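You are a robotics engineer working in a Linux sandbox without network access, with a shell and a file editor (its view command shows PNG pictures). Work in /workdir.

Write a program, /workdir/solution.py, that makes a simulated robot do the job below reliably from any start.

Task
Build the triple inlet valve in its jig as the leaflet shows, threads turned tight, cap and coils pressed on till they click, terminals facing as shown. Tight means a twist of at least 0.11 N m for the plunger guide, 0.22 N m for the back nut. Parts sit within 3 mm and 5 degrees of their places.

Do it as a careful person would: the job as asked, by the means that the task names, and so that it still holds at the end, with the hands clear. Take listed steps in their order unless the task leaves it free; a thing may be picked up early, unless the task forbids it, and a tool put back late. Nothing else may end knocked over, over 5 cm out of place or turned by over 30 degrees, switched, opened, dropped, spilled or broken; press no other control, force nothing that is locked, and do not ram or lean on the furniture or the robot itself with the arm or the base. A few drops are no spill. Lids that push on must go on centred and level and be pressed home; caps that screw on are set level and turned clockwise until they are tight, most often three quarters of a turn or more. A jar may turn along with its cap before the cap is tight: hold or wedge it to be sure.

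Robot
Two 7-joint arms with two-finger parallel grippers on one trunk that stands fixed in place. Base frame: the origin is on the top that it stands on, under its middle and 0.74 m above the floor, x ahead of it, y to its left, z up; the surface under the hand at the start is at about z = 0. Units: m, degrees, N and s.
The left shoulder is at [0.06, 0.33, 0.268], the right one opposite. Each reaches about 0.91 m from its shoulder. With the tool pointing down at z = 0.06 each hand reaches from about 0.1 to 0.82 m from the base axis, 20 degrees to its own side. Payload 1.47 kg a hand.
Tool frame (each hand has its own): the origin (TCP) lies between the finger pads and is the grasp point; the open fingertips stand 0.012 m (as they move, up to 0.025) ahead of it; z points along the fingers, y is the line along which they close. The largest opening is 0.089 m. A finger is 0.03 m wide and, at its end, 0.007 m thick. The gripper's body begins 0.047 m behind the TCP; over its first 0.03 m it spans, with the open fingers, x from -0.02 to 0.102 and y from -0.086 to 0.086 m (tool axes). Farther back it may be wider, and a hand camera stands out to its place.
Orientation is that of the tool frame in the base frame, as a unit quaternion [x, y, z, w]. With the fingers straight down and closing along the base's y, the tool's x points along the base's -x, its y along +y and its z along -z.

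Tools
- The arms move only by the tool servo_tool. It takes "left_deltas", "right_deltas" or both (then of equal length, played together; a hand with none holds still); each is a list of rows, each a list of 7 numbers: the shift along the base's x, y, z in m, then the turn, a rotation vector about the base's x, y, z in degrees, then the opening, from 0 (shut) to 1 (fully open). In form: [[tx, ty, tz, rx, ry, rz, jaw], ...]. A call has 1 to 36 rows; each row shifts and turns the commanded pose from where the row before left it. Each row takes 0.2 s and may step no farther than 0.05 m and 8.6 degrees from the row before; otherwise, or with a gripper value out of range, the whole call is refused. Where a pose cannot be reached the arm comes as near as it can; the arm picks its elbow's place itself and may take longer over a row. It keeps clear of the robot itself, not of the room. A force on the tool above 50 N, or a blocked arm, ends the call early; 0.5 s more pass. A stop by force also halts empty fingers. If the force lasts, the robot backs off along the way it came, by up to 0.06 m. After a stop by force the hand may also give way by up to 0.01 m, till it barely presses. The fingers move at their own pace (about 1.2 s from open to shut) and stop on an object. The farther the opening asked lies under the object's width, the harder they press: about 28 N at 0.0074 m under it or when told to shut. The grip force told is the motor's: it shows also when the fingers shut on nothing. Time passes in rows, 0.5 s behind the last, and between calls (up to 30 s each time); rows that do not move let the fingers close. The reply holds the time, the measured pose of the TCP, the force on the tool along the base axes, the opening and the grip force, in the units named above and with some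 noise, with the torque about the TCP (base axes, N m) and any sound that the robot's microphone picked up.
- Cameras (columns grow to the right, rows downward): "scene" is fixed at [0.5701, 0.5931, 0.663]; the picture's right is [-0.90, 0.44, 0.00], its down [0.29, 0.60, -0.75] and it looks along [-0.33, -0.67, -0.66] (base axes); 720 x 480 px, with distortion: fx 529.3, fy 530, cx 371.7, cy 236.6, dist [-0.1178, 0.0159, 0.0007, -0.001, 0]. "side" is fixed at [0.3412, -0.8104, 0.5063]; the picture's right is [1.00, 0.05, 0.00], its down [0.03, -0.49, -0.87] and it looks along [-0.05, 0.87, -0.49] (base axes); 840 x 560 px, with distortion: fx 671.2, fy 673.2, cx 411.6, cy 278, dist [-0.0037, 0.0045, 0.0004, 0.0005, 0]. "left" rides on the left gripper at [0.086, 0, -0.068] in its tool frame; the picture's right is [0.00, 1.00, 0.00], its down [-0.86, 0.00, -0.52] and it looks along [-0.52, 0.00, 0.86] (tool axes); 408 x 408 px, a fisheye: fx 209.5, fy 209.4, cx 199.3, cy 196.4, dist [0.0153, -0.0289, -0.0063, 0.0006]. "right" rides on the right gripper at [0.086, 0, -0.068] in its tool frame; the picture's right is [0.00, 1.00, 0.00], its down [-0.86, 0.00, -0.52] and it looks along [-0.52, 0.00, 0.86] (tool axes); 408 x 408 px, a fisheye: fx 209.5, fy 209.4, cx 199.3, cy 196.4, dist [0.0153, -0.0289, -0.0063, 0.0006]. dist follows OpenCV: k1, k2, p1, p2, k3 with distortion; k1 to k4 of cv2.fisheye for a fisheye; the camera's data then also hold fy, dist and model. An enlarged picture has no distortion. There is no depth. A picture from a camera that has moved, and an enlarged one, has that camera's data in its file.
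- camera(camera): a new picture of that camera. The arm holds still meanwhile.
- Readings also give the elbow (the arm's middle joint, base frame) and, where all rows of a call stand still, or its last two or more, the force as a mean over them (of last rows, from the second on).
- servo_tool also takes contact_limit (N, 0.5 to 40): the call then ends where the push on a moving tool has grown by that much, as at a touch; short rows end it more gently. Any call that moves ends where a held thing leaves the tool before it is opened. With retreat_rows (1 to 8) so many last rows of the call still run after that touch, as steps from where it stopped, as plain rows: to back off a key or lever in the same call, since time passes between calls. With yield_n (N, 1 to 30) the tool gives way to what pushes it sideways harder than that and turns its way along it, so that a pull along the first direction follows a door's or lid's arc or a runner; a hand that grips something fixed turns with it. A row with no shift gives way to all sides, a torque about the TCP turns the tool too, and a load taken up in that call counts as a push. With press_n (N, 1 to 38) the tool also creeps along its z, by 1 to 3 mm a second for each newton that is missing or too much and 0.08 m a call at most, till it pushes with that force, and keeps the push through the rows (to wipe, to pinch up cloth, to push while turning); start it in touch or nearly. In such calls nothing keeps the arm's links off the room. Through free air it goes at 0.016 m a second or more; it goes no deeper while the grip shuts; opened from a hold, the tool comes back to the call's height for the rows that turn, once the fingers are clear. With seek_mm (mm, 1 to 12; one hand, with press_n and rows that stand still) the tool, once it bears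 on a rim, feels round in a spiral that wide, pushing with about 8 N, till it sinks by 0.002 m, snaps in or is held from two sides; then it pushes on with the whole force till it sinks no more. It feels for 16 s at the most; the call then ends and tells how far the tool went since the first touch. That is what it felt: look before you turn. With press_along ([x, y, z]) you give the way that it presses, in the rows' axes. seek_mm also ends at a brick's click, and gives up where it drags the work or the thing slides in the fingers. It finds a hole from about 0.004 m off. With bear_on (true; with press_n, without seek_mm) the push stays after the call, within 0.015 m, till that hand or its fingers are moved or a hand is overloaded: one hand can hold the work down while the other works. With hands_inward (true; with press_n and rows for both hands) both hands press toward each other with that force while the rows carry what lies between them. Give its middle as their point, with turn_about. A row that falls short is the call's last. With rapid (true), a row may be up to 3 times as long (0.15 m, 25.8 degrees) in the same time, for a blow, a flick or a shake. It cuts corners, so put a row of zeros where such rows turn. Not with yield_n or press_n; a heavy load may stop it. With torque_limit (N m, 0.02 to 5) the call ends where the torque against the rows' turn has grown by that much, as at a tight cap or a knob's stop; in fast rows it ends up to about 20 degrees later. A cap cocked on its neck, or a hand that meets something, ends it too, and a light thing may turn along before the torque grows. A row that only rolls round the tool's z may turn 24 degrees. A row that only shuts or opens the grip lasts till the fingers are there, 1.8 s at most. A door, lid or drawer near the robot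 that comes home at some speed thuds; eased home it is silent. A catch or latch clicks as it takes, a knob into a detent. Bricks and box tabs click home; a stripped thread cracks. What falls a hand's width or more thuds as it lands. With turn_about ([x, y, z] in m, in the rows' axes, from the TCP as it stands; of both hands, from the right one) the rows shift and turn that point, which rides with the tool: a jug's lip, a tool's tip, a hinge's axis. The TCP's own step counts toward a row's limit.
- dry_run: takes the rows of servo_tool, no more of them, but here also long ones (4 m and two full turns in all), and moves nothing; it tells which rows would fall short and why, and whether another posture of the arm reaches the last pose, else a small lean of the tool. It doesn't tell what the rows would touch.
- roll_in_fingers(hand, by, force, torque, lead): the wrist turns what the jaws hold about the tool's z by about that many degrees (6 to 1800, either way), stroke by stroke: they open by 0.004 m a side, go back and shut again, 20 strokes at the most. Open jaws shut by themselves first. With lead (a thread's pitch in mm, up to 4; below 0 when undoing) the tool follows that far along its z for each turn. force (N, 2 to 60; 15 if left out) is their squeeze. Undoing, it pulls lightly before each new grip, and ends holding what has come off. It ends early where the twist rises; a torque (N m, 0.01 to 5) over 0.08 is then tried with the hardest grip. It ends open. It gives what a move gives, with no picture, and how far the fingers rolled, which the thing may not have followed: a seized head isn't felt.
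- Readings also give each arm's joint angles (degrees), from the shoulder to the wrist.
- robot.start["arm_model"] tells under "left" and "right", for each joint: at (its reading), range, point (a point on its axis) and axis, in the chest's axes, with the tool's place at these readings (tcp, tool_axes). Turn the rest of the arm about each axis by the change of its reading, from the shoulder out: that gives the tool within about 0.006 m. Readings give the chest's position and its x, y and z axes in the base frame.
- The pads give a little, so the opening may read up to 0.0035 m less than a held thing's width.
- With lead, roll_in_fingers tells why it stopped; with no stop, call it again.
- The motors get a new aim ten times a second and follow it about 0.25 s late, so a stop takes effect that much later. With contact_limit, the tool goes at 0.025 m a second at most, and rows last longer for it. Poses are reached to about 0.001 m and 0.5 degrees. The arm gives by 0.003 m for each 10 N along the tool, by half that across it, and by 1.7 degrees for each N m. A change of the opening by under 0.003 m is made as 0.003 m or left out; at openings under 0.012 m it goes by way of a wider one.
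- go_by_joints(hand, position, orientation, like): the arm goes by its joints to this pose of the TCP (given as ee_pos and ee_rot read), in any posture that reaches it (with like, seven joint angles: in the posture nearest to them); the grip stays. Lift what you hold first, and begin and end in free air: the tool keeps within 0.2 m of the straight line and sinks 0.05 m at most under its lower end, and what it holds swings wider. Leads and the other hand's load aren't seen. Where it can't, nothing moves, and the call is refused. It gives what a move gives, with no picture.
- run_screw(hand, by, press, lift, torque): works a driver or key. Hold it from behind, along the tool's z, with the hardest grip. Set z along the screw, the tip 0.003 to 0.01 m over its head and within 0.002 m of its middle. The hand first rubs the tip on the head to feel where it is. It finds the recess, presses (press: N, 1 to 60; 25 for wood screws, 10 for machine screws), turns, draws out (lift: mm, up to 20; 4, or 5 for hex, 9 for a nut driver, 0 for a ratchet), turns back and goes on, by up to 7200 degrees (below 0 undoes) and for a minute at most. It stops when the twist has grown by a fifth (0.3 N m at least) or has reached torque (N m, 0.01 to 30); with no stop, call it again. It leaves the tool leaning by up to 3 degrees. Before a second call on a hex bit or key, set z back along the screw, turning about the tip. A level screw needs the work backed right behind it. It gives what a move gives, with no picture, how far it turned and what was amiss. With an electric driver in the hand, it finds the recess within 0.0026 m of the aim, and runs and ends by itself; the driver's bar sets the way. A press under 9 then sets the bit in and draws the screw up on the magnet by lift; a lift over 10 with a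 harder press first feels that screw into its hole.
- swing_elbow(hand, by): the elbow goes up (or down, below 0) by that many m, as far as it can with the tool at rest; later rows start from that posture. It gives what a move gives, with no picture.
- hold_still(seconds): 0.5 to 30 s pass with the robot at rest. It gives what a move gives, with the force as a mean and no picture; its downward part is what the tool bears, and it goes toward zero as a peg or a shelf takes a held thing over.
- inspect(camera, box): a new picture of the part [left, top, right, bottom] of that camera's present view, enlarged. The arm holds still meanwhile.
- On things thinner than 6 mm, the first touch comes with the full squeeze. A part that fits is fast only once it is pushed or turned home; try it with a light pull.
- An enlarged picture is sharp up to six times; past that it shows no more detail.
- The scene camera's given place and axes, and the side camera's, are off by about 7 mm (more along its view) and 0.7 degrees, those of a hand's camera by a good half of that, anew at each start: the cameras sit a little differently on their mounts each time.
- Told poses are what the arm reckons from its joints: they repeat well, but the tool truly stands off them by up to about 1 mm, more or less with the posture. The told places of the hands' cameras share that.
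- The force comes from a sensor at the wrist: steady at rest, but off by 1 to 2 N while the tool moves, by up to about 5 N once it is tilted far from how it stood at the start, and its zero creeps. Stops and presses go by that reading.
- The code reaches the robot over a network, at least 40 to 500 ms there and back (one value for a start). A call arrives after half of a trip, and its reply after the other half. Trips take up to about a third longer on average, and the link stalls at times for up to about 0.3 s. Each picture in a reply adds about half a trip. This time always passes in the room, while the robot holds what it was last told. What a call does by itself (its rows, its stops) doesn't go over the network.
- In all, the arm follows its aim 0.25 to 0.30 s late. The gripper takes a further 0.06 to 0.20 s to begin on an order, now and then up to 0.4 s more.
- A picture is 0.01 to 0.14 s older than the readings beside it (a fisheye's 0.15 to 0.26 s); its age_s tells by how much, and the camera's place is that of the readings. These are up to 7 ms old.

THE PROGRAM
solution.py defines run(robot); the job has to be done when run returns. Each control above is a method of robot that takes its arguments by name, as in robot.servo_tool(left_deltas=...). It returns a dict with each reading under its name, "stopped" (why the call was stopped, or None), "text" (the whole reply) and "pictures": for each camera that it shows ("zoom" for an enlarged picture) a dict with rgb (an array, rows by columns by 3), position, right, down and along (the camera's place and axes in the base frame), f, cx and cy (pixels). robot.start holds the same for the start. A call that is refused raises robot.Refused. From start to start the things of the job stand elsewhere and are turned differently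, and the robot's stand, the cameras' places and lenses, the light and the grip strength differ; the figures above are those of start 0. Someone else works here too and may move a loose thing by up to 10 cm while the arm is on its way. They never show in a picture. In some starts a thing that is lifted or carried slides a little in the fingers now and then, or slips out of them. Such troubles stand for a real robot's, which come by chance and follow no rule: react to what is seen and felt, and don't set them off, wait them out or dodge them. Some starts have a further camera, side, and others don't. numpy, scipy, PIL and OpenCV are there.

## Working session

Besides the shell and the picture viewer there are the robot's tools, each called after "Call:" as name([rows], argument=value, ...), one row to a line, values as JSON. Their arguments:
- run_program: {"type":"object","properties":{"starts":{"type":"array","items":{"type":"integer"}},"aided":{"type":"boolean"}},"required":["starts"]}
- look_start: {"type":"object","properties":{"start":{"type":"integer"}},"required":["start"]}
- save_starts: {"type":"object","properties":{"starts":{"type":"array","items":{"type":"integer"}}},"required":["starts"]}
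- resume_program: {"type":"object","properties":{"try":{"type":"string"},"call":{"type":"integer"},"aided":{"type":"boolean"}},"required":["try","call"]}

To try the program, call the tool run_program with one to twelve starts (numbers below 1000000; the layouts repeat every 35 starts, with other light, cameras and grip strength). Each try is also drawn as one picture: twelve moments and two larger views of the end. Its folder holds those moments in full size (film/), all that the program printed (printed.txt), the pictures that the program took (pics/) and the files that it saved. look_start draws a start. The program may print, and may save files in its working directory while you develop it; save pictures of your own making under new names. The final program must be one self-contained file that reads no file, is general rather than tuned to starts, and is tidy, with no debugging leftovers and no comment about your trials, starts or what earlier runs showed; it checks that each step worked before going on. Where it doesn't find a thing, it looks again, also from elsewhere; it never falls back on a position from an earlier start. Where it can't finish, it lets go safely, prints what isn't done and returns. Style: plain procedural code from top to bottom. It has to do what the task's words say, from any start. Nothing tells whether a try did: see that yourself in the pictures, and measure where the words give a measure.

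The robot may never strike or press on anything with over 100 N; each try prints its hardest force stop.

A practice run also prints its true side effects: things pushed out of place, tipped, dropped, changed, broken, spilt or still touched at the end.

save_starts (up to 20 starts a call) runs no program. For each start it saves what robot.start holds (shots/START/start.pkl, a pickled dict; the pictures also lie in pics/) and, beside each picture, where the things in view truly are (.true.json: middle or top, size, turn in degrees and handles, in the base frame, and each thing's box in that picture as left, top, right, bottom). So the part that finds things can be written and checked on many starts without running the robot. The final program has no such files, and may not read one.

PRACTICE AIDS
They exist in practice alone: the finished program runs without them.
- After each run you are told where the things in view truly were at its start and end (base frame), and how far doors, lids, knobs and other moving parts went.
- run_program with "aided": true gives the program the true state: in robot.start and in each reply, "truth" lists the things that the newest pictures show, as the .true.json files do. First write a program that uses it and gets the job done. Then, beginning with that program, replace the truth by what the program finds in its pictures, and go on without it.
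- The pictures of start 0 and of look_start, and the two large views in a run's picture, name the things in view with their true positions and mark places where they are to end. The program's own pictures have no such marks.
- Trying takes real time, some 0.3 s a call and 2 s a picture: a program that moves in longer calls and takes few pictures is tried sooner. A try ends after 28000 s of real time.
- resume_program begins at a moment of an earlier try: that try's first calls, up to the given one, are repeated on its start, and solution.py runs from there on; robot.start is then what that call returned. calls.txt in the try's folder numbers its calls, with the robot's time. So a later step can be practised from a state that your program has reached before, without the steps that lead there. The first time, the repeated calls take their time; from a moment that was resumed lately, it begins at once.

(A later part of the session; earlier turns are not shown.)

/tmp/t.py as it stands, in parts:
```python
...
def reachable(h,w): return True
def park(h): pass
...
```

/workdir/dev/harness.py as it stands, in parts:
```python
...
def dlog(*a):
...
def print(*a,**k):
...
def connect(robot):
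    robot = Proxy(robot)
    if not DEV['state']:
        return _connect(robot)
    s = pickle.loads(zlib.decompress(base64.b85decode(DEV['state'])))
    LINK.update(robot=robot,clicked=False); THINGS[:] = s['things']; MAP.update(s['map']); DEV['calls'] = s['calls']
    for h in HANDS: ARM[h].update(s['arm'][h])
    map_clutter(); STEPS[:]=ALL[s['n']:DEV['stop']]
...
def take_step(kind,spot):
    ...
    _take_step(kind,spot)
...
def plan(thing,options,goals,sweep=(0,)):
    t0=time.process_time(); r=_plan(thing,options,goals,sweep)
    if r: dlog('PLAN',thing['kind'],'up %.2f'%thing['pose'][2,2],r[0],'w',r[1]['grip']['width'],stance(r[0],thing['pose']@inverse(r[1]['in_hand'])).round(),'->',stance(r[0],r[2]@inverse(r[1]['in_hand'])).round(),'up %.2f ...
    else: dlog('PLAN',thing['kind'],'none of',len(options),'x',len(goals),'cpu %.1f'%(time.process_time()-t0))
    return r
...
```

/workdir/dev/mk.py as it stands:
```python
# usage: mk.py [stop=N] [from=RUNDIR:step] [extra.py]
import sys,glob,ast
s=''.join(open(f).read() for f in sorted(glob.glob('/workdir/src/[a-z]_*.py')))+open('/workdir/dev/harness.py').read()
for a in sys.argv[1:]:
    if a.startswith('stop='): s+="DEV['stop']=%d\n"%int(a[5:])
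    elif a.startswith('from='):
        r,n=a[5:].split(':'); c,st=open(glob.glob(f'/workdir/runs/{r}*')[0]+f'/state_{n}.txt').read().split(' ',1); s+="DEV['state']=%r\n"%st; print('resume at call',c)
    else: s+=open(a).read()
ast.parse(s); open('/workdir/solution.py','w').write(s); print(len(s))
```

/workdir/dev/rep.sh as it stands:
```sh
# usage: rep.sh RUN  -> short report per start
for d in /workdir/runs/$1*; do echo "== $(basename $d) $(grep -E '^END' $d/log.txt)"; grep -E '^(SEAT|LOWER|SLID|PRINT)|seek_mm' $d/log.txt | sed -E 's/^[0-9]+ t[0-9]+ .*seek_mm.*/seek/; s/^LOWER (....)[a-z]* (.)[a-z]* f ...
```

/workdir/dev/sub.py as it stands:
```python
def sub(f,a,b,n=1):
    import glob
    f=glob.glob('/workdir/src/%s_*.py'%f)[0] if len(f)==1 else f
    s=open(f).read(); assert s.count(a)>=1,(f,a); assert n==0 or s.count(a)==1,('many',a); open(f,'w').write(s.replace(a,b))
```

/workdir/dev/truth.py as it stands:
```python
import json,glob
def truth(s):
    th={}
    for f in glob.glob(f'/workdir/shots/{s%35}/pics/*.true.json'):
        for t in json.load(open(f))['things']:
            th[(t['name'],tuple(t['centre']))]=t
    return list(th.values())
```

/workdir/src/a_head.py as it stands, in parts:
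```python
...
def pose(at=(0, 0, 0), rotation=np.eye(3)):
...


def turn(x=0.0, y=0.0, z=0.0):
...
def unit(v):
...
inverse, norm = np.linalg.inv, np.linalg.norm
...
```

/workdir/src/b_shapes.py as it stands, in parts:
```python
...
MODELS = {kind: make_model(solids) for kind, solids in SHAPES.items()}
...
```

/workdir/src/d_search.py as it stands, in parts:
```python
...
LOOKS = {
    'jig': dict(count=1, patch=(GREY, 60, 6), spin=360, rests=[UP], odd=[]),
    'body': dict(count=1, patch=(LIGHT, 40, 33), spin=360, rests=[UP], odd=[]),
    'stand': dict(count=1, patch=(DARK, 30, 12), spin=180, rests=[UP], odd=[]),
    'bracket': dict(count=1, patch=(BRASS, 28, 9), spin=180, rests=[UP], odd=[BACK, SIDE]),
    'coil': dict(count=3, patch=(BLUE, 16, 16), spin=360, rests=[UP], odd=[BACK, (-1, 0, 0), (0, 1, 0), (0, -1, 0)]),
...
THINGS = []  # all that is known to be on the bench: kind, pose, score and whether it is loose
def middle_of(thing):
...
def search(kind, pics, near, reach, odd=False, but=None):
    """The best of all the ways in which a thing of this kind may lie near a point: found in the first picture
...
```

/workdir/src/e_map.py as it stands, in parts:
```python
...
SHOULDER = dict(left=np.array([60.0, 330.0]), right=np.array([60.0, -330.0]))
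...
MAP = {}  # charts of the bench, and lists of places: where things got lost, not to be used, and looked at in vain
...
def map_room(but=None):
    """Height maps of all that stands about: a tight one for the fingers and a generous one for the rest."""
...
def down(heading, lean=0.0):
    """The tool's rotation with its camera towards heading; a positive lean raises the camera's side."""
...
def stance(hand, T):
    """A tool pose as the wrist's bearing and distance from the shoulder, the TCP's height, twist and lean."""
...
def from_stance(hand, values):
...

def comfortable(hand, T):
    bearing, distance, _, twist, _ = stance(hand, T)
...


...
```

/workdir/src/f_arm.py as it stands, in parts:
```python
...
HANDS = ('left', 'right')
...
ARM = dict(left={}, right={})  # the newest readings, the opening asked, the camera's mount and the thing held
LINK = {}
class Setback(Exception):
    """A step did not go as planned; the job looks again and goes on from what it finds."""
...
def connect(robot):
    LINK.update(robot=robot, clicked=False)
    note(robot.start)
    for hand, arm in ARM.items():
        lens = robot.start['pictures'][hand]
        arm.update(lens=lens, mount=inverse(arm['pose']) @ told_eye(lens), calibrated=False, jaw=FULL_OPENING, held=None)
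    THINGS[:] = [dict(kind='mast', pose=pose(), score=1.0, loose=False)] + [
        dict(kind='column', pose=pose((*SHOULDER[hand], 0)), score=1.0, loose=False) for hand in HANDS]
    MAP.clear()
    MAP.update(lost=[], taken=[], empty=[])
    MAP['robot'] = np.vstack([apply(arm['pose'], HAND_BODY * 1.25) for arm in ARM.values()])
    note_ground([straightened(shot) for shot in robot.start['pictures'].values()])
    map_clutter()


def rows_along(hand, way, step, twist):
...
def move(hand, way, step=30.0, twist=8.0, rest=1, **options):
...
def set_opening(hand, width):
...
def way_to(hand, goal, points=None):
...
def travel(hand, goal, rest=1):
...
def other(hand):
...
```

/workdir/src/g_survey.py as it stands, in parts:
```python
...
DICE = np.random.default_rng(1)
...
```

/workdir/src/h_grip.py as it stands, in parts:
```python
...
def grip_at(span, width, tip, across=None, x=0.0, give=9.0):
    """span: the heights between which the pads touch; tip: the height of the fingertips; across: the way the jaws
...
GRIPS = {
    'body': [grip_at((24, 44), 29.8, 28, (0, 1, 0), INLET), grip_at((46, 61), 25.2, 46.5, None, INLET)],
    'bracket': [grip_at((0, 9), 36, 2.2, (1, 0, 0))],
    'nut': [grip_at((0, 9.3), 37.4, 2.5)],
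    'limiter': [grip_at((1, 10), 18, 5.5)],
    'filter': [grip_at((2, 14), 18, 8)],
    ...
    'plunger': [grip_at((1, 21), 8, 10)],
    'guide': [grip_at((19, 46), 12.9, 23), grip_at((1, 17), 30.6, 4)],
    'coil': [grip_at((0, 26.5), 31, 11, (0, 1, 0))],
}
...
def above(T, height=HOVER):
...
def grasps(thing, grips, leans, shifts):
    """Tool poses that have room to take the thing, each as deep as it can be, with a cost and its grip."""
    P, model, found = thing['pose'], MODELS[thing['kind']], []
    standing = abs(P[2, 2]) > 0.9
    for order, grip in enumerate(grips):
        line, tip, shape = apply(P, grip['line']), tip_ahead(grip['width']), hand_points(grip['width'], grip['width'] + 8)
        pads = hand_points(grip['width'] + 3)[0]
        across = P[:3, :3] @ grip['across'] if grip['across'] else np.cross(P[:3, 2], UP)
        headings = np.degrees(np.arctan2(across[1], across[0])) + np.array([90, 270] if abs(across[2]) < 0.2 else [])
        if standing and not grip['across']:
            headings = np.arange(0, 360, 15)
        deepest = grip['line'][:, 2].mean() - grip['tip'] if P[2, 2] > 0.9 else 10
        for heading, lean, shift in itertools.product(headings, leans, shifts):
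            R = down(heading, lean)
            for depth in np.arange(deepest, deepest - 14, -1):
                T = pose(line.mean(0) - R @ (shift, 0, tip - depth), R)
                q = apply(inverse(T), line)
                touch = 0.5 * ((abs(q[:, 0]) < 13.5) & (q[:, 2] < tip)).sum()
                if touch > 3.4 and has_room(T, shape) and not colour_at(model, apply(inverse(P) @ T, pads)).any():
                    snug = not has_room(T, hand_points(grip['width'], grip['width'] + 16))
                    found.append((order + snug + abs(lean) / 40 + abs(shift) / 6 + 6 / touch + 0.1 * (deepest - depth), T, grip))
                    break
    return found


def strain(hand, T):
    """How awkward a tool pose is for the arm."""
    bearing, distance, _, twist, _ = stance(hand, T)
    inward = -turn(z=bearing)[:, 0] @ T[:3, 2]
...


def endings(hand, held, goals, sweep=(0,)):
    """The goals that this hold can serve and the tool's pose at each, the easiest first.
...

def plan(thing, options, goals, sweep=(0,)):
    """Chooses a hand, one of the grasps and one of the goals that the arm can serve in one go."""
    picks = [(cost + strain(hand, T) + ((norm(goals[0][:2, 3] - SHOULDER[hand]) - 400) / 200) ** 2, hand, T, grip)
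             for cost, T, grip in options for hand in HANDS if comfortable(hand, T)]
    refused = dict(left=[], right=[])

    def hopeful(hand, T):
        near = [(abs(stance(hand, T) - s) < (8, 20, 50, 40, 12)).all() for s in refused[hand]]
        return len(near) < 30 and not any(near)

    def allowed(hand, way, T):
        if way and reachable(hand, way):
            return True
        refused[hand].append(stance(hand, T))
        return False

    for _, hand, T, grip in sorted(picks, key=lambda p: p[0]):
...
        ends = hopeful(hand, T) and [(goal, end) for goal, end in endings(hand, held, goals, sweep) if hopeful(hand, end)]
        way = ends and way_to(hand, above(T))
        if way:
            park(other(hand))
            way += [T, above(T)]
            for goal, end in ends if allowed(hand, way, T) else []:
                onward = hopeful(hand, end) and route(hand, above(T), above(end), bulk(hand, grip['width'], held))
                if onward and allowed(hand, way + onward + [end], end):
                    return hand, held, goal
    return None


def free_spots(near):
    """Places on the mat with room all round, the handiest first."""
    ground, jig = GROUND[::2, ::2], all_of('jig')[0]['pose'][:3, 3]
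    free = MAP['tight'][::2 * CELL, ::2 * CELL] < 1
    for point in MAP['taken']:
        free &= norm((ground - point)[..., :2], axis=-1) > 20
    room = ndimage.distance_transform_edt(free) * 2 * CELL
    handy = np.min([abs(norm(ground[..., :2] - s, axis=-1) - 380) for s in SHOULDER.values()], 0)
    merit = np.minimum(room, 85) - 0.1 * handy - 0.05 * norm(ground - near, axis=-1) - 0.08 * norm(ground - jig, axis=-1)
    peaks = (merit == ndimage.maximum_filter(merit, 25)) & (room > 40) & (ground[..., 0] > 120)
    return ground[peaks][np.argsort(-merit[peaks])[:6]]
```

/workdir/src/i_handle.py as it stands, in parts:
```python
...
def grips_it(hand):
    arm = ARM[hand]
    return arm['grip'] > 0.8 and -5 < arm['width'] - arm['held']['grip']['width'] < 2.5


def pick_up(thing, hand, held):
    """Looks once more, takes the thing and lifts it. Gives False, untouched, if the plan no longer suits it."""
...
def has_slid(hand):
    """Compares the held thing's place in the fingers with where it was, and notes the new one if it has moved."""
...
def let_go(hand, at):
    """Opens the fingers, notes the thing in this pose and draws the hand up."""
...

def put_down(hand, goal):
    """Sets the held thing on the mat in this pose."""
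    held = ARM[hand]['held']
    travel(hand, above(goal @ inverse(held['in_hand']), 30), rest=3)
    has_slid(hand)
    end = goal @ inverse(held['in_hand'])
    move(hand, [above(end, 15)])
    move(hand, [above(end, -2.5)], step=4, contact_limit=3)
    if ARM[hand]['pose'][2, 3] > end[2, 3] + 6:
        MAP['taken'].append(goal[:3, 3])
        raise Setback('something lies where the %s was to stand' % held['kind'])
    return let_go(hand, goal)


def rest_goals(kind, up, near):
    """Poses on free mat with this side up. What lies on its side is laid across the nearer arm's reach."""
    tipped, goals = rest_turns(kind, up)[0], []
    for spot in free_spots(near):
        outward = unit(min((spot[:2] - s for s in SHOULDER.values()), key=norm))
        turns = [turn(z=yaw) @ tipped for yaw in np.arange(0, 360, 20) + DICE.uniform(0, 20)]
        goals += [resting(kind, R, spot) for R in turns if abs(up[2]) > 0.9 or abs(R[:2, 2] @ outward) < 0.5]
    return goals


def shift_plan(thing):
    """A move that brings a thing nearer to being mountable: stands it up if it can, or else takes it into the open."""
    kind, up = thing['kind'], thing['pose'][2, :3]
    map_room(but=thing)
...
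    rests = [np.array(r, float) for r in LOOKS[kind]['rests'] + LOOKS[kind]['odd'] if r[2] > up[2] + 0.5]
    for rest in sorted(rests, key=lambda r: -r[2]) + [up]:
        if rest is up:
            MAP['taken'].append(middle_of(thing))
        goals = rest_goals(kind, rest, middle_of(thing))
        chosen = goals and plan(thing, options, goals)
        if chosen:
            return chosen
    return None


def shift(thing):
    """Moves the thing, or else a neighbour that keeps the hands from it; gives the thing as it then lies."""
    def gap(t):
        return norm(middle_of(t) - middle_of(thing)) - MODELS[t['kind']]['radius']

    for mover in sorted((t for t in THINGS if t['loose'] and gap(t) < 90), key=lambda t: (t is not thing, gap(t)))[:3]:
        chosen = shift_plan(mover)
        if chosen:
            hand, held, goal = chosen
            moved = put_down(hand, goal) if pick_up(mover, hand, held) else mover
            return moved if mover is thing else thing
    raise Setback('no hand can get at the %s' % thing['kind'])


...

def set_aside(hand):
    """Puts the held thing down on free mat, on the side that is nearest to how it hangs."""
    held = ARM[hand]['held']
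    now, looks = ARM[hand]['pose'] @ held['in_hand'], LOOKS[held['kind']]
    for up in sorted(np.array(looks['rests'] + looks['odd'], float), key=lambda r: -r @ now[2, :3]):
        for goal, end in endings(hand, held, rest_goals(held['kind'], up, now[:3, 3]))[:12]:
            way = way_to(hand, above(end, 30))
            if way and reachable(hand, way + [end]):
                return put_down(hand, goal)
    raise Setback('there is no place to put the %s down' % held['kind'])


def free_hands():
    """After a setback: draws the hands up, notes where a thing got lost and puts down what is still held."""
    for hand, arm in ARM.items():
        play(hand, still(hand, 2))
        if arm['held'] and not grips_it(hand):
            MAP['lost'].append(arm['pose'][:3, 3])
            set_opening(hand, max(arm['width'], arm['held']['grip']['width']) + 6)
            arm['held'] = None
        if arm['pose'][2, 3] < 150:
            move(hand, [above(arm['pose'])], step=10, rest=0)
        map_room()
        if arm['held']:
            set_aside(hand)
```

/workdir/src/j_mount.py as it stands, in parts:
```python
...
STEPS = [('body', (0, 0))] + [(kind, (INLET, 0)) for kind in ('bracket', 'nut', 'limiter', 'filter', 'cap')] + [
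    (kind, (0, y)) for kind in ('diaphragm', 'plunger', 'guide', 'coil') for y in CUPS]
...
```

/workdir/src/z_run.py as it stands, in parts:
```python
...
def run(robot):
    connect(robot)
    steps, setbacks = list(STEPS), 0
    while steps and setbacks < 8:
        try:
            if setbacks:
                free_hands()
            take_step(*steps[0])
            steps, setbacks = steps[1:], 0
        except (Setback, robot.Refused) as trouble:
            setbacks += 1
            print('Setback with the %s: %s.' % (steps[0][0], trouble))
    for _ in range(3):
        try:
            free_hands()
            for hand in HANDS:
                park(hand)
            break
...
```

```bash
cd /workdir; sh dev/rep.sh 023 700; grep -E "PLAN|fall short" runs/023_start0/log.txt | cut -c1-190 | head -42
```

```text
== 023_start0 END t1429 cpu 17 mem 208
guid l 38.5 (1.8 .70) guid r 38.4 (0.8 .72) PRINT c760 Setback with the guide: no hand can get at the guide. PRINT c785 Setback with the guide: no hand can get at the guide. PRINT c810 Setback with the guide: no hand can get at the guide. PRINT c835 Setback with the guide: no hand can get at the guide. PRINT c860 Setback with the guide: no hand can get at the guide. PRINT c885 Setback with the guide: no hand can get at the guide. PRINT c910 Setback with the guide: no hand can get at the guide. PRINT c935 Setback with the guide: no hand can get at the guide. PRINT c937 Not done: guide, coil, coil, coil. 

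PLAN guide none of 0 x 24 cpu 0.0
PLAN guide up 0.00 left w 12.9 [ 12. 287.  34. 102. -30.] -> [  6. 329.  43. -95.  60.] up 1.00 cpu 0.1
PLAN guide up 1.00 left w 12.9 [-31. 381.  48.   1.  -0.] -> [-56. 521.  90.  -5.  -0.] up 1.00 cpu 0.0
PLAN guide none of 0 x 24 cpu 0.0
643 dry_run right right hand would fall short: row 24, 25, 26, 27, 28, 29, 30 (row 24: the arm would meet the other arm; short by 0.008 m and 0.0 degrees; no clear posture reaches the last
644 dry_run right right hand would fall short: row 26, 27, 28, 29, 30 (row 26: the arm would meet the other arm; short by 0.006 m and 1.0 degrees; no clear posture reaches the last pose fr
645 dry_run right right hand would fall short: row 24, 25, 26, 27, 28, 29, 30 (row 24: the arm would meet the other arm; short by 0.018 m and 1.0 degrees; no clear posture reaches the last
PLAN guide up 0.00 right w 12.9 [ 77. 597.  29. 126. -15.] -> [ 24. 264.  46.  84.  75.] up 1.00 cpu 0.4
PLAN guide up 1.00 right w 12.9 [ 64. 379.  48.  -4.  -0.] -> [ 44. 406.  90.  -2.  -0.] up 1.00 cpu 0.0
PLAN guide none of 0 x 24 cpu 0.0
702 dry_run left left hand would fall short: row 22, 23, 24 (row 22: the arm would meet the robot's body; short by 0.014 m and 0.0 degrees; no clear posture reaches the last pose from her
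703 dry_run right right hand would fall short: row 27, 28, 29, 30 (row 27: the arm would meet the robot's body; short by 0.006 m and 0.0 degrees; no clear posture reaches the last pose fro
704 dry_run left left hand would fall short: row 20, 21, 22 (row 20: the arm would meet the robot's body; short by 0.01 m and 0.0 degrees; no clear posture reaches the last pose from here
705 dry_run right right hand would fall short: row 27, 28, 29, 30 (row 27: the arm would meet the other arm; short by 0.024 m and 4.0 degrees; no clear posture reaches the last pose from h
706 dry_run right right hand would fall short: row 27, 28, 29, 30 (row 27: the arm would meet the other arm; short by 0.018 m and 0.0 degrees; no clear posture reaches the last pose from h
707 dry_run left left hand would fall short: row 25, 26, 27 (row 25: the arm would meet the robot's body; short by 0.012 m and 1.0 degrees; no clear posture reaches the last pose from her
709 dry_run right right hand would fall short: row 19, 20 (row 19: the arm would meet the robot's body; short by 0.057 m and 0.0 degrees; another posture of the arm reaches the last pose)
710 dry_run right right hand would fall short: row 20, 21, 23, 24, 25, 26, 27, 28, 29 (row 20: the arm would meet the robot's body; short by 0.057 m and 0.0 degrees; another posture of the
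711 dry_run right right hand would fall short: row 20, 21, 23, 24, 25, 26, 27, 28, 29 (row 20: the arm would meet the robot's body; short by 0.057 m and 0.0 degrees; another posture of the
712 dry_run right right hand would fall short: row 14, 15 (row 14: the arm would meet the robot's body; short by 0.058 m and 0.0 degrees; another posture of the arm reaches the last pose)
713 dry_run right right hand would fall short: row 20, 21, 23, 24 (row 20: the arm would meet the robot's body; short by 0.057 m and 0.0 degrees; another posture of the arm reaches the las
714 dry_run right right hand would fall short: row 20, 21, 23 (row 20: the arm would meet the robot's body; short by 0.057 m and 0.0 degrees; another posture of the arm reaches the last po
715 dry_run right right hand would fall short: row 17, 18 (row 17: the arm would meet the robot's body; short by 0.057 m and 0.0 degrees; another posture of the arm reaches the last pose)
716 dry_run right right hand would fall short: row 13, 14 (row 13: the arm would meet the robot's body; short by 0.057 m and 0.0 degrees; another posture of the arm reaches the last pose)
717 dry_run right right hand would fall short: row 14, 15 (row 14: the arm would meet the robot's body; short by 0.058 m and 0.0 degrees; another posture of the arm reaches the last pose)
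718 dry_run right right hand would fall short: row 12, 13 (row 12: the arm would meet the robot's body; short by 0.057 m and 0.0 degrees; another posture of the arm reaches the last pose)
719 dry_run right right hand would fall short: row 12, 13 (row 12: the arm would meet the robot's body; short by 0.057 m and 0.0 degrees; another posture of the arm reaches the last pose)
720 dry_run right right hand would fall short: row 15, 16 (row 15: the arm would meet the robot's body; short by 0.057 m and 0.0 degrees; another posture of the arm reaches the last pose)
721 dry_run right right hand would fall short: row 12, 13, 15 (row 12: the arm would meet the robot's body; short by 0.057 m and 0.0 degrees; another posture of the arm reaches the last po
722 dry_run right right hand would fall short: row 12, 13 (row 12: the arm would meet the robot's body; short by 0.057 m and 0.0 degrees; another posture of the arm reaches the last pose)
723 dry_run right right hand would fall short: row 15, 16, 18 (row 15: the arm would meet the robot's body; short by 0.057 m and 0.0 degrees; another posture of the arm reaches the last po
724 dry_run right right hand would fall short: row 15, 16, 18 (row 15: the arm would meet the robot's body; short by 0.057 m and 0.0 degrees; another posture of the arm reaches the last po
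725 dry_run right right hand would fall short: row 18, 19, 21, 22 (row 18: the arm would meet the robot's body; short by 0.057 m and 0.0 degrees; another posture of the arm reaches the las
726 dry_run right right hand would fall short: row 12, 13 (row 12: the arm would meet the robot's body; short by 0.057 m and 0.0 degrees; another posture of the arm reaches the last pose)
727 dry_run right right hand would fall short: row 16, 17, 19, 20 (row 16: the arm would meet the robot's body; short by 0.058 m and 0.0 degrees; another posture of the arm reaches the las
728 dry_run right right hand would fall short: row 17, 18, 20, 21 (row 17: the arm would meet the robot's body; short by 0.057 m and 0.0 degrees; another posture of the arm reaches the las
729 dry_run right right hand would fall short: row 15, 16 (row 15: the arm would meet the robot's body; short by 0.057 m and 0.0 degrees; another posture of the arm reaches the last pose)
730 dry_run right right hand would fall short: row 20, 21 (row 20: the arm would meet the robot's body; short by 0.057 m and 0.0 degrees; another posture of the arm reaches the last pose)
731 dry_run right right hand would fall short: row 9, 10 (row 9: the arm would meet the robot's body; short by 0.058 m and 0.0 degrees; another posture of the arm reaches the last pose)
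732 dry_run right right hand would fall short: row 23, 24 (row 23: the arm would meet the robot's body; short by 0.057 m and 0.0 degrees; another posture of the arm reaches the last pose)
733 dry_run right right hand would fall short: row 9, 10 (row 9: the arm would meet the robot's body; short by 0.058 m and 0.0 degrees; another posture of the arm reaches the last pose)
734 dry_run right right hand would fall short: row 15, 16 (row 15: the arm would meet the robot's body; short by 0.057 m and 0.0 degrees; another posture of the arm reaches the last pose)
```

```bash
cd /workdir; python3 - <<'E'
import sys,numpy as np,pickle; sys.path.insert(0,'/workdir/dev')
from truth import truth
print(truth(0)[0].keys())
for s in range(35):
    o=[]
    for t in truth(s):
        c=np.array(t['centre'])*1000
        d=min(np.hypot(c[0]-60,abs(c[1])-330),999); m=np.hypot(c[0],c[1])
        far=np.hypot(c[0]-60,abs(c[1])-330)
        if d<165: o.append('%s(%d,%d d%d y%d)'%(t['name'].split()[-1][:5],c[0],c[1],d,t.get('turn',t.get('yaw',0))))
        elif m<125: o.append('%s(%d,%d M%d)'%(t['name'].split()[-1][:5],c[0],c[1],m))
        elif c[0]<0 or far>640: o.append('%s(%d,%d)'%(t['name'].split()[-1][:5],c[0],c[1]))
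    if o: print(s,' '.join(o))
E
```

```text
dict_keys(['name', 'centre', 'size', 'yaw', 'tilt', 'foot_top_z', 'box'])
0 guide(107,234 d106 y-2) coil(92,-48 M103)
1 diaph(156,458 d160 y13) filte(188,255 d148 y-101) guide(101,197 d139 y-43) coil(99,-8 M99) guide(157,397 d117 y103)
2 plung(146,238 d125 y4) filte(169,-336 d109 y124) coil(187,-276 d138 y-51) coil(135,-202 d148 y137)
3 plung(182,262 d139 y169) plung(36,217 d115 y-123) guide(61,83 M103) coil(71,-95 M118) guide(122,183 d159 y-131) coil(3,-238 d108 y113)
4 plung(149,438 d139 y-61)
5 guide(75,23 M78) coil(200,-417 d164 y-147)
6 diaph(170,223 d153 y-1) limit(192,-321 d132 y147) coil(121,-471 d153 y-152) guide(114,-7 M114)
7 plung(-12,202 d146 y86) coil(177,-222 d159 y-169) guide(67,232 d98 y22)
8 plung(120,409 d99 y-101) plung(166,432 d147 y46) diaph(184,364 d128 y88) plung(138,264 d102 y-57) coil(76,-90 M117) coil(4,97 M97)
9 plung(66,244 d86 y29) guide(186,236 d157 y-62)
10 coil(119,31 M122) coil(55,-224 d106 y-106)
11 plung(164,311 d105 y135) diaph(144,217 d140 y-144) plung(90,-28 M94) guide(178,410 d142 y134) coil(117,-246 d101 y-17)
12 diaph(73,-210 d120 y-161) coil(206,-380 d154 y-79)
13 limit(89,-217 d116 y-68) filte(167,-375 d116 y159) guide(42,182 d149 y-119)
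14 plung(189,249 d152 y-143) diaph(172,361 d116 y-59)
15 diaph(194,292 d139 y-82) coil(108,5 M108) guide(207,374 d153 y-91)
16 brack(113,-6 M113)
17 brack(-16,117 M118) coil(157,-349 d98 y135) guide(103,179 d157 y141) coil(23,-101 M103) coil(-87,-140)
18 diaph(71,69 M99) coil(108,-205 d133 y-22) coil(90,-431 d105 y127)
19 guide(166,-248 d134 y-85)
20 coil(185,-295 d129 y-6)
21 plung(144,385 d100 y132) diaph(103,36 M109) guide(149,268 d108 y40)
22 filte(216,-365 d159 y-159) coil(77,-209 d122 y-75) guide(184,361 d127 y-85) guide(64,100 M118)
23 diaph(189,408 d150 y26)
24 diaph(205,254 d163 y-14) coil(177,-336 d117 y-165) guide(85,231 d102 y13)
25 brack(215,-315 d155 y-85) filte(157,-433 d141 y24) guide(197,244 d161 y88)
26 diaph(154,464 d163 y14)
27 diaph(90,463 d136 y148) guide(164,301 d107 y77) coil(119,28 M122)
28 diaph(148,-360 d92 y-47) coil(179,-296 d123 y108)
29 diaph(163,303 d106 y151) guide(134,229 d125 y69)
30 diaph(137,206 d145 y18) diaph(208,335 d148 y46) guide(192,407 d152 y-16) coil(221,-335 d161 y-80) coil(87,-171 d161 y-152)
31 plung(147,190 d164 y-21) diaph(212,284 d158 y98) guide(81,93 M123) coil(158,-257 d122 y-49)
32 diaph(135,249 d110 y-178)
33 diaph(172,292 d118 y50) diaph(145,194 d160 y5) filte(60,246 d84 y-15)
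34 diaph(202,295 d146 y-80)
```

```bash
cd /workdir; cat > /tmp/probe.py <<'E'
import re
def run(robot):
    connect(robot); res=[]
    for h in HANDS: move(h,[above(ARM[h]['pose'],330-ARM[h]['pose'][2,3])])
    for h in HANDS: park(h)
    for h in HANDS: set_opening(h,30)
    def probe(hand,b,head,lean,roll):
        R=down(b+head,lean)@turn(x=roll); u=turn(z=b)[:,0]; c=np.r_[SHOULDER['left'],30]
        T0=pose(c+230*u+[0,0,50],R); s0=stance(hand,ARM[hand]['pose']); s1=stance(hand,T0)
        if abs(s1[3])>172: return None
        way=[from_stance(hand,s0+(s1-s0)*k/4) for k in (1,2,3)]+[T0]
        rows=rows_along(hand,way,1000,170); n=len(rows); 
        ds=list(range(195,65,-5))
        rows=rows_along(hand,way+[pose(c+d*u,R) for d in ds],1000,170)
        t=robot.dry_run(**{hand+'_deltas':rows})['text']
        m=re.search(r'short: row ([\d, ]+)\(row \d+: ([^;]*)',t)
        if not m: return (70,'')
        rr=[int(x) for x in m.group(1).replace(',',' ').split()]
        k=len(rows)
        while k in rr: k-=1
        return (ds[k-n-1] if k>n else 999, m.group(2)[-8:], rr[0]<=k)
    for hand,b in (('left',-45),('right',-60),('right',0)):
        for roll in (0,25,-25):
            for lean in (-37,-30,-15,0,15,30,45,60):
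                if roll and lean not in (-30,0,30): continue
                r=[probe(hand,b,head,lean,roll) for head in range(-150,181,30)]
                dlog('RES',hand[0],b,'roll %3d lean %3d'%(roll,lean),' '.join('   .' if x is None else '%4d'%x[0] for x in r))
E
python3 dev/mk.py /tmp/probe.py
```

```text
82627
```

Call:
run_program(starts=[0], aided=true)

```text
start 0: the program ran to its end; ended at 135 s after 490 calls; force stops 0; side effects: none; picture: runs/024_start0/film.png
truly, at the start (base frame, m): triple valve body middle [0.227, 0.007, 0.031], turned 85.0 degrees; valve diaphragm middle [0.184, 0.13, 0.007], turned 35.0 degrees; valve plunger middle [0.166, 0.18, 0.015], turned 13.0 degrees; valve diaphragm middle [0.337, 0.123, 0.007], turned 153.0 degrees; valve plunger middle [0.395, 0.151, 0.015], turned 31.0 degrees; valve diaphragm middle [0.437, 0.106, 0.007], turned 100.0 degrees; valve plunger middle [0.33, -0.216, 0.015], turned -111.0 degrees; valve bracket middle [0.329, -0.311, 0.005], turned 62.0 degrees; flow limiter middle [0.436, -0.276, 0.006], turned -42.0 degrees; basket filter middle [0.297, -0.185, 0.012], turned -65.0 degrees; plunger guide middle [0.273, 0.284, 0.015], turned -157.0 degrees; valve coil middle [0.424, -0.207, 0.013], turned 31.0 degrees; plunger guide middle [0.107, 0.234, 0.015], turned -2.0 degrees; valve coil middle [0.117, 0.053, 0.013], turned -148.0 degrees; plunger guide middle [0.397, 0.26, 0.015], turned 114.0 degrees; valve coil middle [0.092, -0.048, 0.013], turned 93.0 degrees
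truly, at the end (base frame, m): triple valve body middle [0.227, 0.007, 0.031], turned 85.0 degrees; valve diaphragm middle [0.184, 0.13, 0.007], turned 35.0 degrees; valve plunger middle [0.166, 0.18, 0.015], turned 13.0 degrees; valve diaphragm middle [0.337, 0.123, 0.007], turned 153.0 degrees; valve plunger middle [0.395, 0.151, 0.015], turned 31.0 degrees; valve diaphragm middle [0.437, 0.106, 0.007], turned 100.0 degrees; valve plunger middle [0.33, -0.216, 0.015], turned -111.0 degrees; valve bracket middle [0.329, -0.311, 0.005], turned 62.0 degrees; flow limiter middle [0.436, -0.276, 0.006], turned -42.0 degrees; basket filter middle [0.297, -0.185, 0.012], turned -65.0 degrees; plunger guide middle [0.273, 0.284, 0.015], turned -157.0 degrees; valve coil middle [0.424, -0.207, 0.013], turned 31.0 degrees; plunger guide middle [0.107, 0.234, 0.015], turned -2.0 degrees; valve coil middle [0.117, 0.053, 0.013], turned -148.0 degrees; plunger guide middle [0.397, 0.26, 0.015], turned 114.0 degrees; valve coil middle [0.092, -0.048, 0.013], turned 93.0 degrees
```

```bash
cd /workdir; echo "                             -150 -120 -90  -60  -30    0   30   60   90  120  150  180"; grep RES runs/024*/log.txt | cut -c5-
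```

```text
                             -150 -120 -90  -60  -30    0   30   60   90  120  150  180
l -45 roll   0 lean -37  999  190  135  105  100   95  105  110  145  185  999    .
l -45 roll   0 lean -30  999  999  135  105  100   95  100  115  145  999  999    .
l -45 roll   0 lean -15  999  999  160  135  115  110  120  135  170  999  999    .
l -45 roll   0 lean   0  175  175  180  180  180  180  180  180  180  180  195    .
l -45 roll   0 lean  15  130  130  165  999  999  999  999  999  170  140  140    .
l -45 roll   0 lean  30  110  115  145  195  999  999  999  999  135  105  115    .
l -45 roll   0 lean  45  105  105  140  155  999  999  999  160  135  110  100    .
l -45 roll   0 lean  60  110  110  140  155  999  999  999  155  130  110  110    .
l -45 roll  25 lean -30    .  999  999  125  100   95  105  110  115  135  140  999
l -45 roll  25 lean   0    .  999  999  999  999  145  100  110  115  110  115  175
l -45 roll  25 lean  30  140  140  999  999  999  999  135  130  110  110  100    .
l -45 roll -25 lean -30  135  130  110  110  100   95  105  140  999  999    .  999
l -45 roll -25 lean   0  110  110  115  110  100  140  999  999  999  999    .  165
l -45 roll -25 lean  30  105  110  115  135  135  999  999  999  999  999  180    .
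r -60 roll   0 lean -37  999  175  130  100  100   90  100  110  140  150  999  999
r -60 roll   0 lean -30  999  185  135  100   95   90  100  115  140  150  999  999
r -60 roll   0 lean -15  999  999  165  135  120  115  110  125  145  175  999  999
r -60 roll   0 lean   0  175  175  175  175  170  170  170  170  170  170  175  175
r -60 roll   0 lean  15  135  125  145  175  999  999  999  999  165  135  140  145
r -60 roll   0 lean  30  110  115  140  140  999  999  999  185  135  100  115  115
r -60 roll   0 lean  45  100  105  140  150  999  999  999  175  125  100  100   95
r -60 roll   0 lean  60  110  105  135  999  999  999  999  150  999  175  105  100
r -60 roll  25 lean -30  999  999  999  130  100   90  100  105  115  130  135  999
r -60 roll  25 lean   0  180  999  999  999    .  135  100  110  110  105  115  170
r -60 roll  25 lean  30  135  140  160  999  999  999  145  125  105  105   95  115
r -60 roll -25 lean -30  140  125  105  105   95   90  100  135  165  999  999  999
r -60 roll -25 lean   0  115  110  110    .   95  120  150  999  999  999  999  165
r -60 roll -25 lean  30  100  105  115  130    .  175  999  999  999  130  135  110
r 0 roll   0 lean -37  999  175  145  110  105  100  999  999  999  999  999  999
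r 0 roll   0 lean -30  999  180  145  115  105   95  999  999  999  999  999  999
r 0 roll   0 lean -15  175  150  150  130  115  105  110  999  999  999  180  999
r 0 roll   0 lean   0  150  135  155  140  130  130  130  140  150  140  160  180
r 0 roll   0 lean  15  140  999  999  999  180  185  175  150  155  130  145  155
r 0 roll   0 lean  30  999  999  999  999  999  999  999  175  145  115  120  125
r 0 roll   0 lean  45  999  999  999  999  999  999  999  160  145  110  110  100
r 0 roll   0 lean  60  999  999  999  999  999  999  999  160  140  115  115  999
r 0 roll  25 lean -30  999  999    .  135  105   95  110  999  999  999  999  999
r 0 roll  25 lean   0  999  999  999  999  170  120  105  115  120  999  999  999
r 0 roll  25 lean  30  999    .  999  999  999  999  135  135  115  115  999  999
r 0 roll -25 lean -30  140  135  115  115  999  999  999  999  999  999  999  999
r 0 roll -25 lean   0  115    .  120  999  999  999  999  999  999  999  190  175
r 0 roll -25 lean  30  110  999  999  999  999  999  999  999  999  140  145  120
```

```bash
cd /workdir; python3 - <<'E'
exec(open('/workdir/dev/sub.py').read())
sub('e',"""def comfortable(hand, T):
    bearing, distance, _, twist, _ = stance(hand, T)
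    return abs(bearing) < 150 and 175 < distance < 740 and abs(twist) < 163
""","""def column_gap(T):
    \"\"\"Roughly how much nearer to an arm's column the robot would let the gripper come.\"\"\"
    out = min((T[:2, 3] - column for column in SHOULDER.values()), key=norm)
    return norm(out) - 95 - 42 * (unit(out) @ T[:2, 1]) ** 4


def comfortable(hand, T):
    bearing, distance, _, twist, _ = stance(hand, T)
    return (abs(bearing) < 150 and 175 < distance < 740 and abs(twist) < 163
            and column_gap(T) > -8 and stance(other(hand), T)[1] > 135)
""")
sub('h',"""    'guide': [grip_at((19, 46), 12.9, 23), grip_at((1, 17), 30.6, 4)],
    'coil': [grip_at((0, 26.5), 31, 11, (0, 1, 0))],""","""    'guide': [grip_at((19, 46), 12.9, 23), grip_at((1, 17), 30.6, 4), grip_at((21.5, 26), 49, 0, (0, 0, 1))],
    'coil': [grip_at((0, 26.5), 31, 11, (0, 1, 0))] + [grip_at((2, 25), 39.2, 11, (x, 0.87, 0), give=17) for x in (0.5, -0.5)],""")
sub('h',"abs(across[2]) < 0.2","abs(across[2]) < 0.3")
sub('h',"""    return ((distance - 400) / 200) ** 2 + (twist / 120) ** 2 + (bearing / 110) ** 2 + 3 * inward ** 2""",
"""    return (((distance - 400) / 200) ** 2 + (twist / 120) ** 2 + (bearing / 110) ** 2 + 3 * inward ** 2
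            + (max(0, 25 - column_gap(T)) + max(0, 205 - distance) + max(0, 205 - stance(other(hand), T)[1])) / 10)""")
s=open('/workdir/src/h_grip.py').read()
a=s.index('def plan('); b=s.index('def free_spots')
s=s[:a]+'''def can_reach(hand, T, refused):
    """Asks whether the arm can come down to a tool pose, unless it has refused one much like it."""
    traits = np.r_[stance(hand, T), min(column_gap(T), 25)]
    if len(refused) > 50 or any((abs(traits - known) < (8, 15, 50, 30, 6, 4)).all() for known in refused):
        return False
    way = way_to(hand, above(T))
    if way:
        park(other(hand))
        if reachable(hand, way + [T]):
            return True
    refused.append(traits)
    return False


def goal_for(hand, held, goals, sweep, refused):
    return next((goal for goal, end in endings(hand, held, goals, sweep) if can_reach(hand, end, refused)), None)


def plan(thing, options, goals, sweep=(0,)):
    """Chooses a hand and one of the grasps that can serve a goal; after a setback it is readier to try another."""
    picks = [(cost + strain(hand, T) + ((norm(goals[0][:2, 3] - SHOULDER[hand]) - 400) / 200) ** 2
              + DICE.uniform(0, LINK['setbacks']), hand, T, grip)
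             for cost, T, grip in options for hand in HANDS if comfortable(hand, T)]
    refused = dict(left=[], right=[])
    for _, hand, T, grip in sorted(picks, key=lambda p: p[0]):
        held = dict(kind=thing['kind'], in_hand=inverse(T) @ thing['pose'], grip=grip, share=0.0)
        if (endings(hand, held, goals, sweep) and can_reach(hand, T, refused[hand])
                and goal_for(hand, held, goals, sweep, refused[hand]) is not None):
            return hand, held
    return None, None


'''+s[b:]
open('/workdir/src/h_grip.py','w').write(s)
sub('f',"LINK.update(robot=robot, clicked=False)","LINK.update(robot=robot, clicked=False, setbacks=0)")
sub('/workdir/dev/harness.py',"LINK.update(robot=robot,clicked=False)","LINK.update(robot=robot,clicked=False,setbacks=0)")
sub('/workdir/dev/harness.py',"""    if r: dlog('PLAN',thing['kind'],'up %.2f'%thing['pose'][2,2],r[0],'w',r[1]['grip']['width'],stance(r[0],thing['pose']@inverse(r[1]['in_hand'])).round(),'->',stance(r[0],r[2]@inverse(r[1]['in_hand'])).round(),'up %.2f'%r[2][2,2],""",
"""    if r[0]: dlog('PLAN',thing['kind'],middle_of(thing).round(),'up %.2f'%thing['pose'][2,2],r[0],'w',r[1]['grip']['width'],stance(r[0],thing['pose']@inverse(r[1]['in_hand'])).round(),'gap %.0f'%column_gap(thing['pose']@inverse(r[1]['in_hand'])),'-> up %.2f'%goals[0][2,2],""")
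sub('/workdir/dev/harness.py',"    else: dlog('PLAN'","    elif options: dlog('PLAN'")
sub('i',"""    arm = ARM[hand]
    return arm['grip'] > 0.8 and -5 < arm['width'] - arm['held']['grip']['width'] < 2.5""","""    arm, grip = ARM[hand], ARM[hand]['held']['grip']
    return arm['grip'] > 0.8 and min(-5, 4 - grip['give']) < arm['width'] - grip['width'] < 2.8""")
s=open('/workdir/src/i_handle.py').read()
a=s.index('def put_down('); b=s.index('def rest_goals')
s=s[:a]+'''def put_down(hand, goals):
    """Sets the held thing on the mat in the handiest of these poses; gives None if the arm can serve none."""
    held = ARM[hand]['held']
    goal = goal_for(hand, held, goals, (0,), [])
    if goal is None:
        return None
    travel(hand, above(goal @ inverse(held['in_hand'])), rest=3)
    has_slid(hand)
    end = goal @ inverse(held['in_hand'])
    move(hand, [above(end, 15)])
    move(hand, [above(end, -2.5)], step=4, contact_limit=3)
    if ARM[hand]['pose'][2, 3] > end[2, 3] + 7:
        MAP['taken'].append(goal[:3, 3])
        raise Setback('something lies where the %s was to stand' % held['kind'])
    return let_go(hand, goal)


'''+s[b:]
a=s.index('def shift_plan('); b=s.index('def free_hands')
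s=s[:a]+'''def set_aside(hand):
    """Puts the held thing down on free mat, on the side that is nearest to how it hangs."""
    held = ARM[hand]['held']
    now, looks = ARM[hand]['pose'] @ held['in_hand'], LOOKS[held['kind']]
    for up in sorted(np.array(looks['rests'] + looks['odd'], float), key=lambda r: -r @ now[2, :3]):
        thing = put_down(hand, rest_goals(held['kind'], up, now[:3, 3]))
        if thing:
            return thing
    raise Setback('there is no place to put the %s down' % held['kind'])


def shift(thing):
    """Stands the thing up if a hand can, or else takes it into the open; gives it as it then lies, or None."""
    kind, up = thing['kind'], thing['pose'][2, :3]
    map_room(but=thing)
    options = grasps(thing, GRIPS[kind], (0, 15, -15, 30, -30, -37, 45, 52, 60), (0, 5, -5, 10, -10))
    rests = [np.array(r, float) for r in LOOKS[kind]['rests'] + LOOKS[kind]['odd'] if r[2] > up[2] + 0.5]
    for rest in sorted(rests, key=lambda r: -r[2]) + [up]:
        if rest is up:
            MAP['taken'].append(middle_of(thing))
        goals = rest_goals(kind, rest, middle_of(thing))
        hand, held = plan(thing, options if goals else [], goals)
        if hand:
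            return (put_down(hand, goals) or set_aside(hand)) if pick_up(thing, hand, held) else thing
    return None


def make_way(thing):
    """Moves a neighbour that may keep the hands from the thing."""
    def gap(t):
        return norm(middle_of(t) - middle_of(thing)) - MODELS[t['kind']]['radius']

    if not any(map(shift, sorted((t for t in THINGS if t['loose'] and t is not thing and gap(t) < 90), key=gap)[:3])):
        raise Setback('no hand can get at the %s' % thing['kind'])
    return thing


def fetch(thing, goals, sweep):
    """Ends holding the thing in its mounting grip; gives the hand and the goal that it can serve."""
    for _ in range(8):
        map_room(but=thing)
        options = grasps(thing, GRIPS[thing['kind']][:1], [0], [0, 5, -5]) if thing['pose'][2, 2] > 0.98 else []
        hand, held = plan(thing, options, goals, sweep)
        if not hand:
            thing = shift(thing) or make_way(thing)
        elif pick_up(thing, hand, held):
            goal = goal_for(hand, held, goals, sweep, [])
            if goal is not None:
                return hand, goal
            thing = set_aside(hand)
    raise Setback('the %s could not be brought into a good grip' % thing['kind'])


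'''+s[b:]
open('/workdir/src/i_handle.py','w').write(s)
sub('z',"""    steps, setbacks = list(STEPS), 0
    while steps and setbacks < 8:
        try:
            if setbacks:
                free_hands()
            take_step(*steps[0])
            steps, setbacks = steps[1:], 0
        except (Setback, robot.Refused) as trouble:
            setbacks += 1""","""    steps = list(STEPS)
    while steps and LINK['setbacks'] < 8:
        try:
            if LINK['setbacks']:
                free_hands()
            take_step(*steps[0])
            steps, LINK['setbacks'] = steps[1:], 0
        except (Setback, robot.Refused) as trouble:
            LINK['setbacks'] += 1""")
sub('z',"        shift(thing)\n","        shift(thing)\n")
E
grep -n "^=== step" runs/023_start0/log.txt; python3 dev/mk.py from=023:14
```

```text
1:=== step 12 ('guide', (0, -50.0)) call 583 cpu 1
81:=== step 13 ('guide', (0, 0.0)) call 640 cpu 3
172:=== step 14 ('guide', (0, 50.0)) call 700 cpu 6
resume at call 700
187695
```

Call:
resume_program(try="023_start0", call=700, aided=true)

```text
start 0: the program ran to its end; ended at 1717 s after 194 calls; force stops 0; side effects: none; picture: runs/025_start0/film.png
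truly, at the start (base frame, m): triple valve body middle [0.227, 0.007, 0.031], turned 85.0 degrees; valve diaphragm middle [0.184, 0.13, 0.007], turned 35.0 degrees; valve plunger middle [0.166, 0.18, 0.015], turned 13.0 degrees; valve diaphragm middle [0.337, 0.123, 0.007], turned 153.0 degrees; valve plunger middle [0.395, 0.151, 0.015], turned 31.0 degrees; valve diaphragm middle [0.437, 0.106, 0.007], turned 100.0 degrees; valve plunger middle [0.33, -0.216, 0.015], turned -111.0 degrees; valve bracket middle [0.329, -0.311, 0.005], turned 62.0 degrees; flow limiter middle [0.436, -0.276, 0.006], turned -42.0 degrees; basket filter middle [0.297, -0.185, 0.012], turned -65.0 degrees; plunger guide middle [0.273, 0.284, 0.015], turned -157.0 degrees; valve coil middle [0.424, -0.207, 0.013], turned 31.0 degrees; plunger guide middle [0.107, 0.234, 0.015], turned -2.0 degrees; valve coil middle [0.117, 0.053, 0.013], turned -148.0 degrees; plunger guide middle [0.397, 0.26, 0.015], turned 114.0 degrees; valve coil middle [0.092, -0.048, 0.013], turned 93.0 degrees
truly, at the end (base frame, m): triple valve body middle [0.383, -0.05, 0.039], turned -90.0 degrees; valve diaphragm middle [0.355, 0.0, 0.051], turned 20.0 degrees; valve plunger middle [0.355, 0.001, 0.065], turned -14.0 degrees; valve diaphragm middle [0.355, -0.1, 0.051], turned 122.0 degrees; valve plunger middle [0.355, -0.049, 0.065], turned 7.0 degrees; valve diaphragm middle [0.355, -0.05, 0.051], turned 112.0 degrees; valve plunger middle [0.355, -0.099, 0.065], turned -95.0 degrees; valve bracket middle [0.409, -0.05, 0.05], turned 90.0 degrees; plunger guide middle [0.355, -0.05, 0.066], turned -86.0 degrees; valve coil middle [0.349, -0.1, 0.073], turned -91.0 degrees; plunger guide middle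 [0.355, 0.0, 0.066], turned -73.0 degrees; valve coil middle [0.349, -0.05, 0.073], turned -90.0 degrees; plunger guide middle [0.355, -0.1, 0.066], turned 50.0 degrees; valve coil middle [0.349, 0.0, 0.073], turned -91.0 degrees; back nut middle [0.41, -0.05, 0.058], turned -170.0 degrees; dust cap middle [0.41, -0.05, 0.073], turned 146.0 degrees
The valve is built.
```

```bash
cd /workdir; sh dev/rep.sh 025 1500; grep -E "PLAN" runs/025_start0/log.txt | cut -c1-190 | head -20; grep -c "fall short" runs/025_start0/log.txt
```

```text
== 025_start0 END t1717 cpu 10 mem 208
guid r 38.5 (0.5 .73) SLID coil [-1.3 -0.1  0.9] [ 0.  -1.4 -0. ] coil r 53.5 (0.0 .63) SLID coil [-1.2  0.2  0.9] [-0.  -1.4  0. ] coil r 53.2 (-0.1 .59) SLID coil [-1.3  0.   1.2] [ 0.  -0.8  0. ] coil l 53.9 (-0.3 .62) PRINT c894 The valve is built. 

PLAN guide [107. 233.  15.] up 0.00 right w 12.9 [ 71. 591.  30. -73. -30.] gap 15 -> up 1.00 cpu 0.4
PLAN guide [224.  12.  24.] up 1.00 right w 12.9 [ 64. 379.  48.  -4.  -0.] gap 242 -> up 1.00 cpu 0.1
PLAN coil [ 424. -207.   13.] up 1.00 right w 31 [ 20. 383.  36. -79.  -0.] gap 249 -> up 1.00 cpu 0.0
PLAN coil [118.  54.  13.] up 1.00 right w 39.2 [ 82. 450.  34.   8. -15.] gap 188 -> up 1.00 cpu 0.1
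PLAN coil [224. -12.  13.] up 1.00 right w 31 [ 63. 351.  36.   0.  -0.] gap 256 -> up 1.00 cpu 0.0
PLAN coil [ 92. -47.  13.] up 1.00 left w 39.2 [-78. 416.  34.  53. -15.] gap 154 -> up 1.00 cpu 0.1
PLAN coil [224. -12.  13.] up 1.00 left w 31 [-64. 373.  36.  -5.  -0.] gap 255 -> up 1.00 cpu 0.0
7
```

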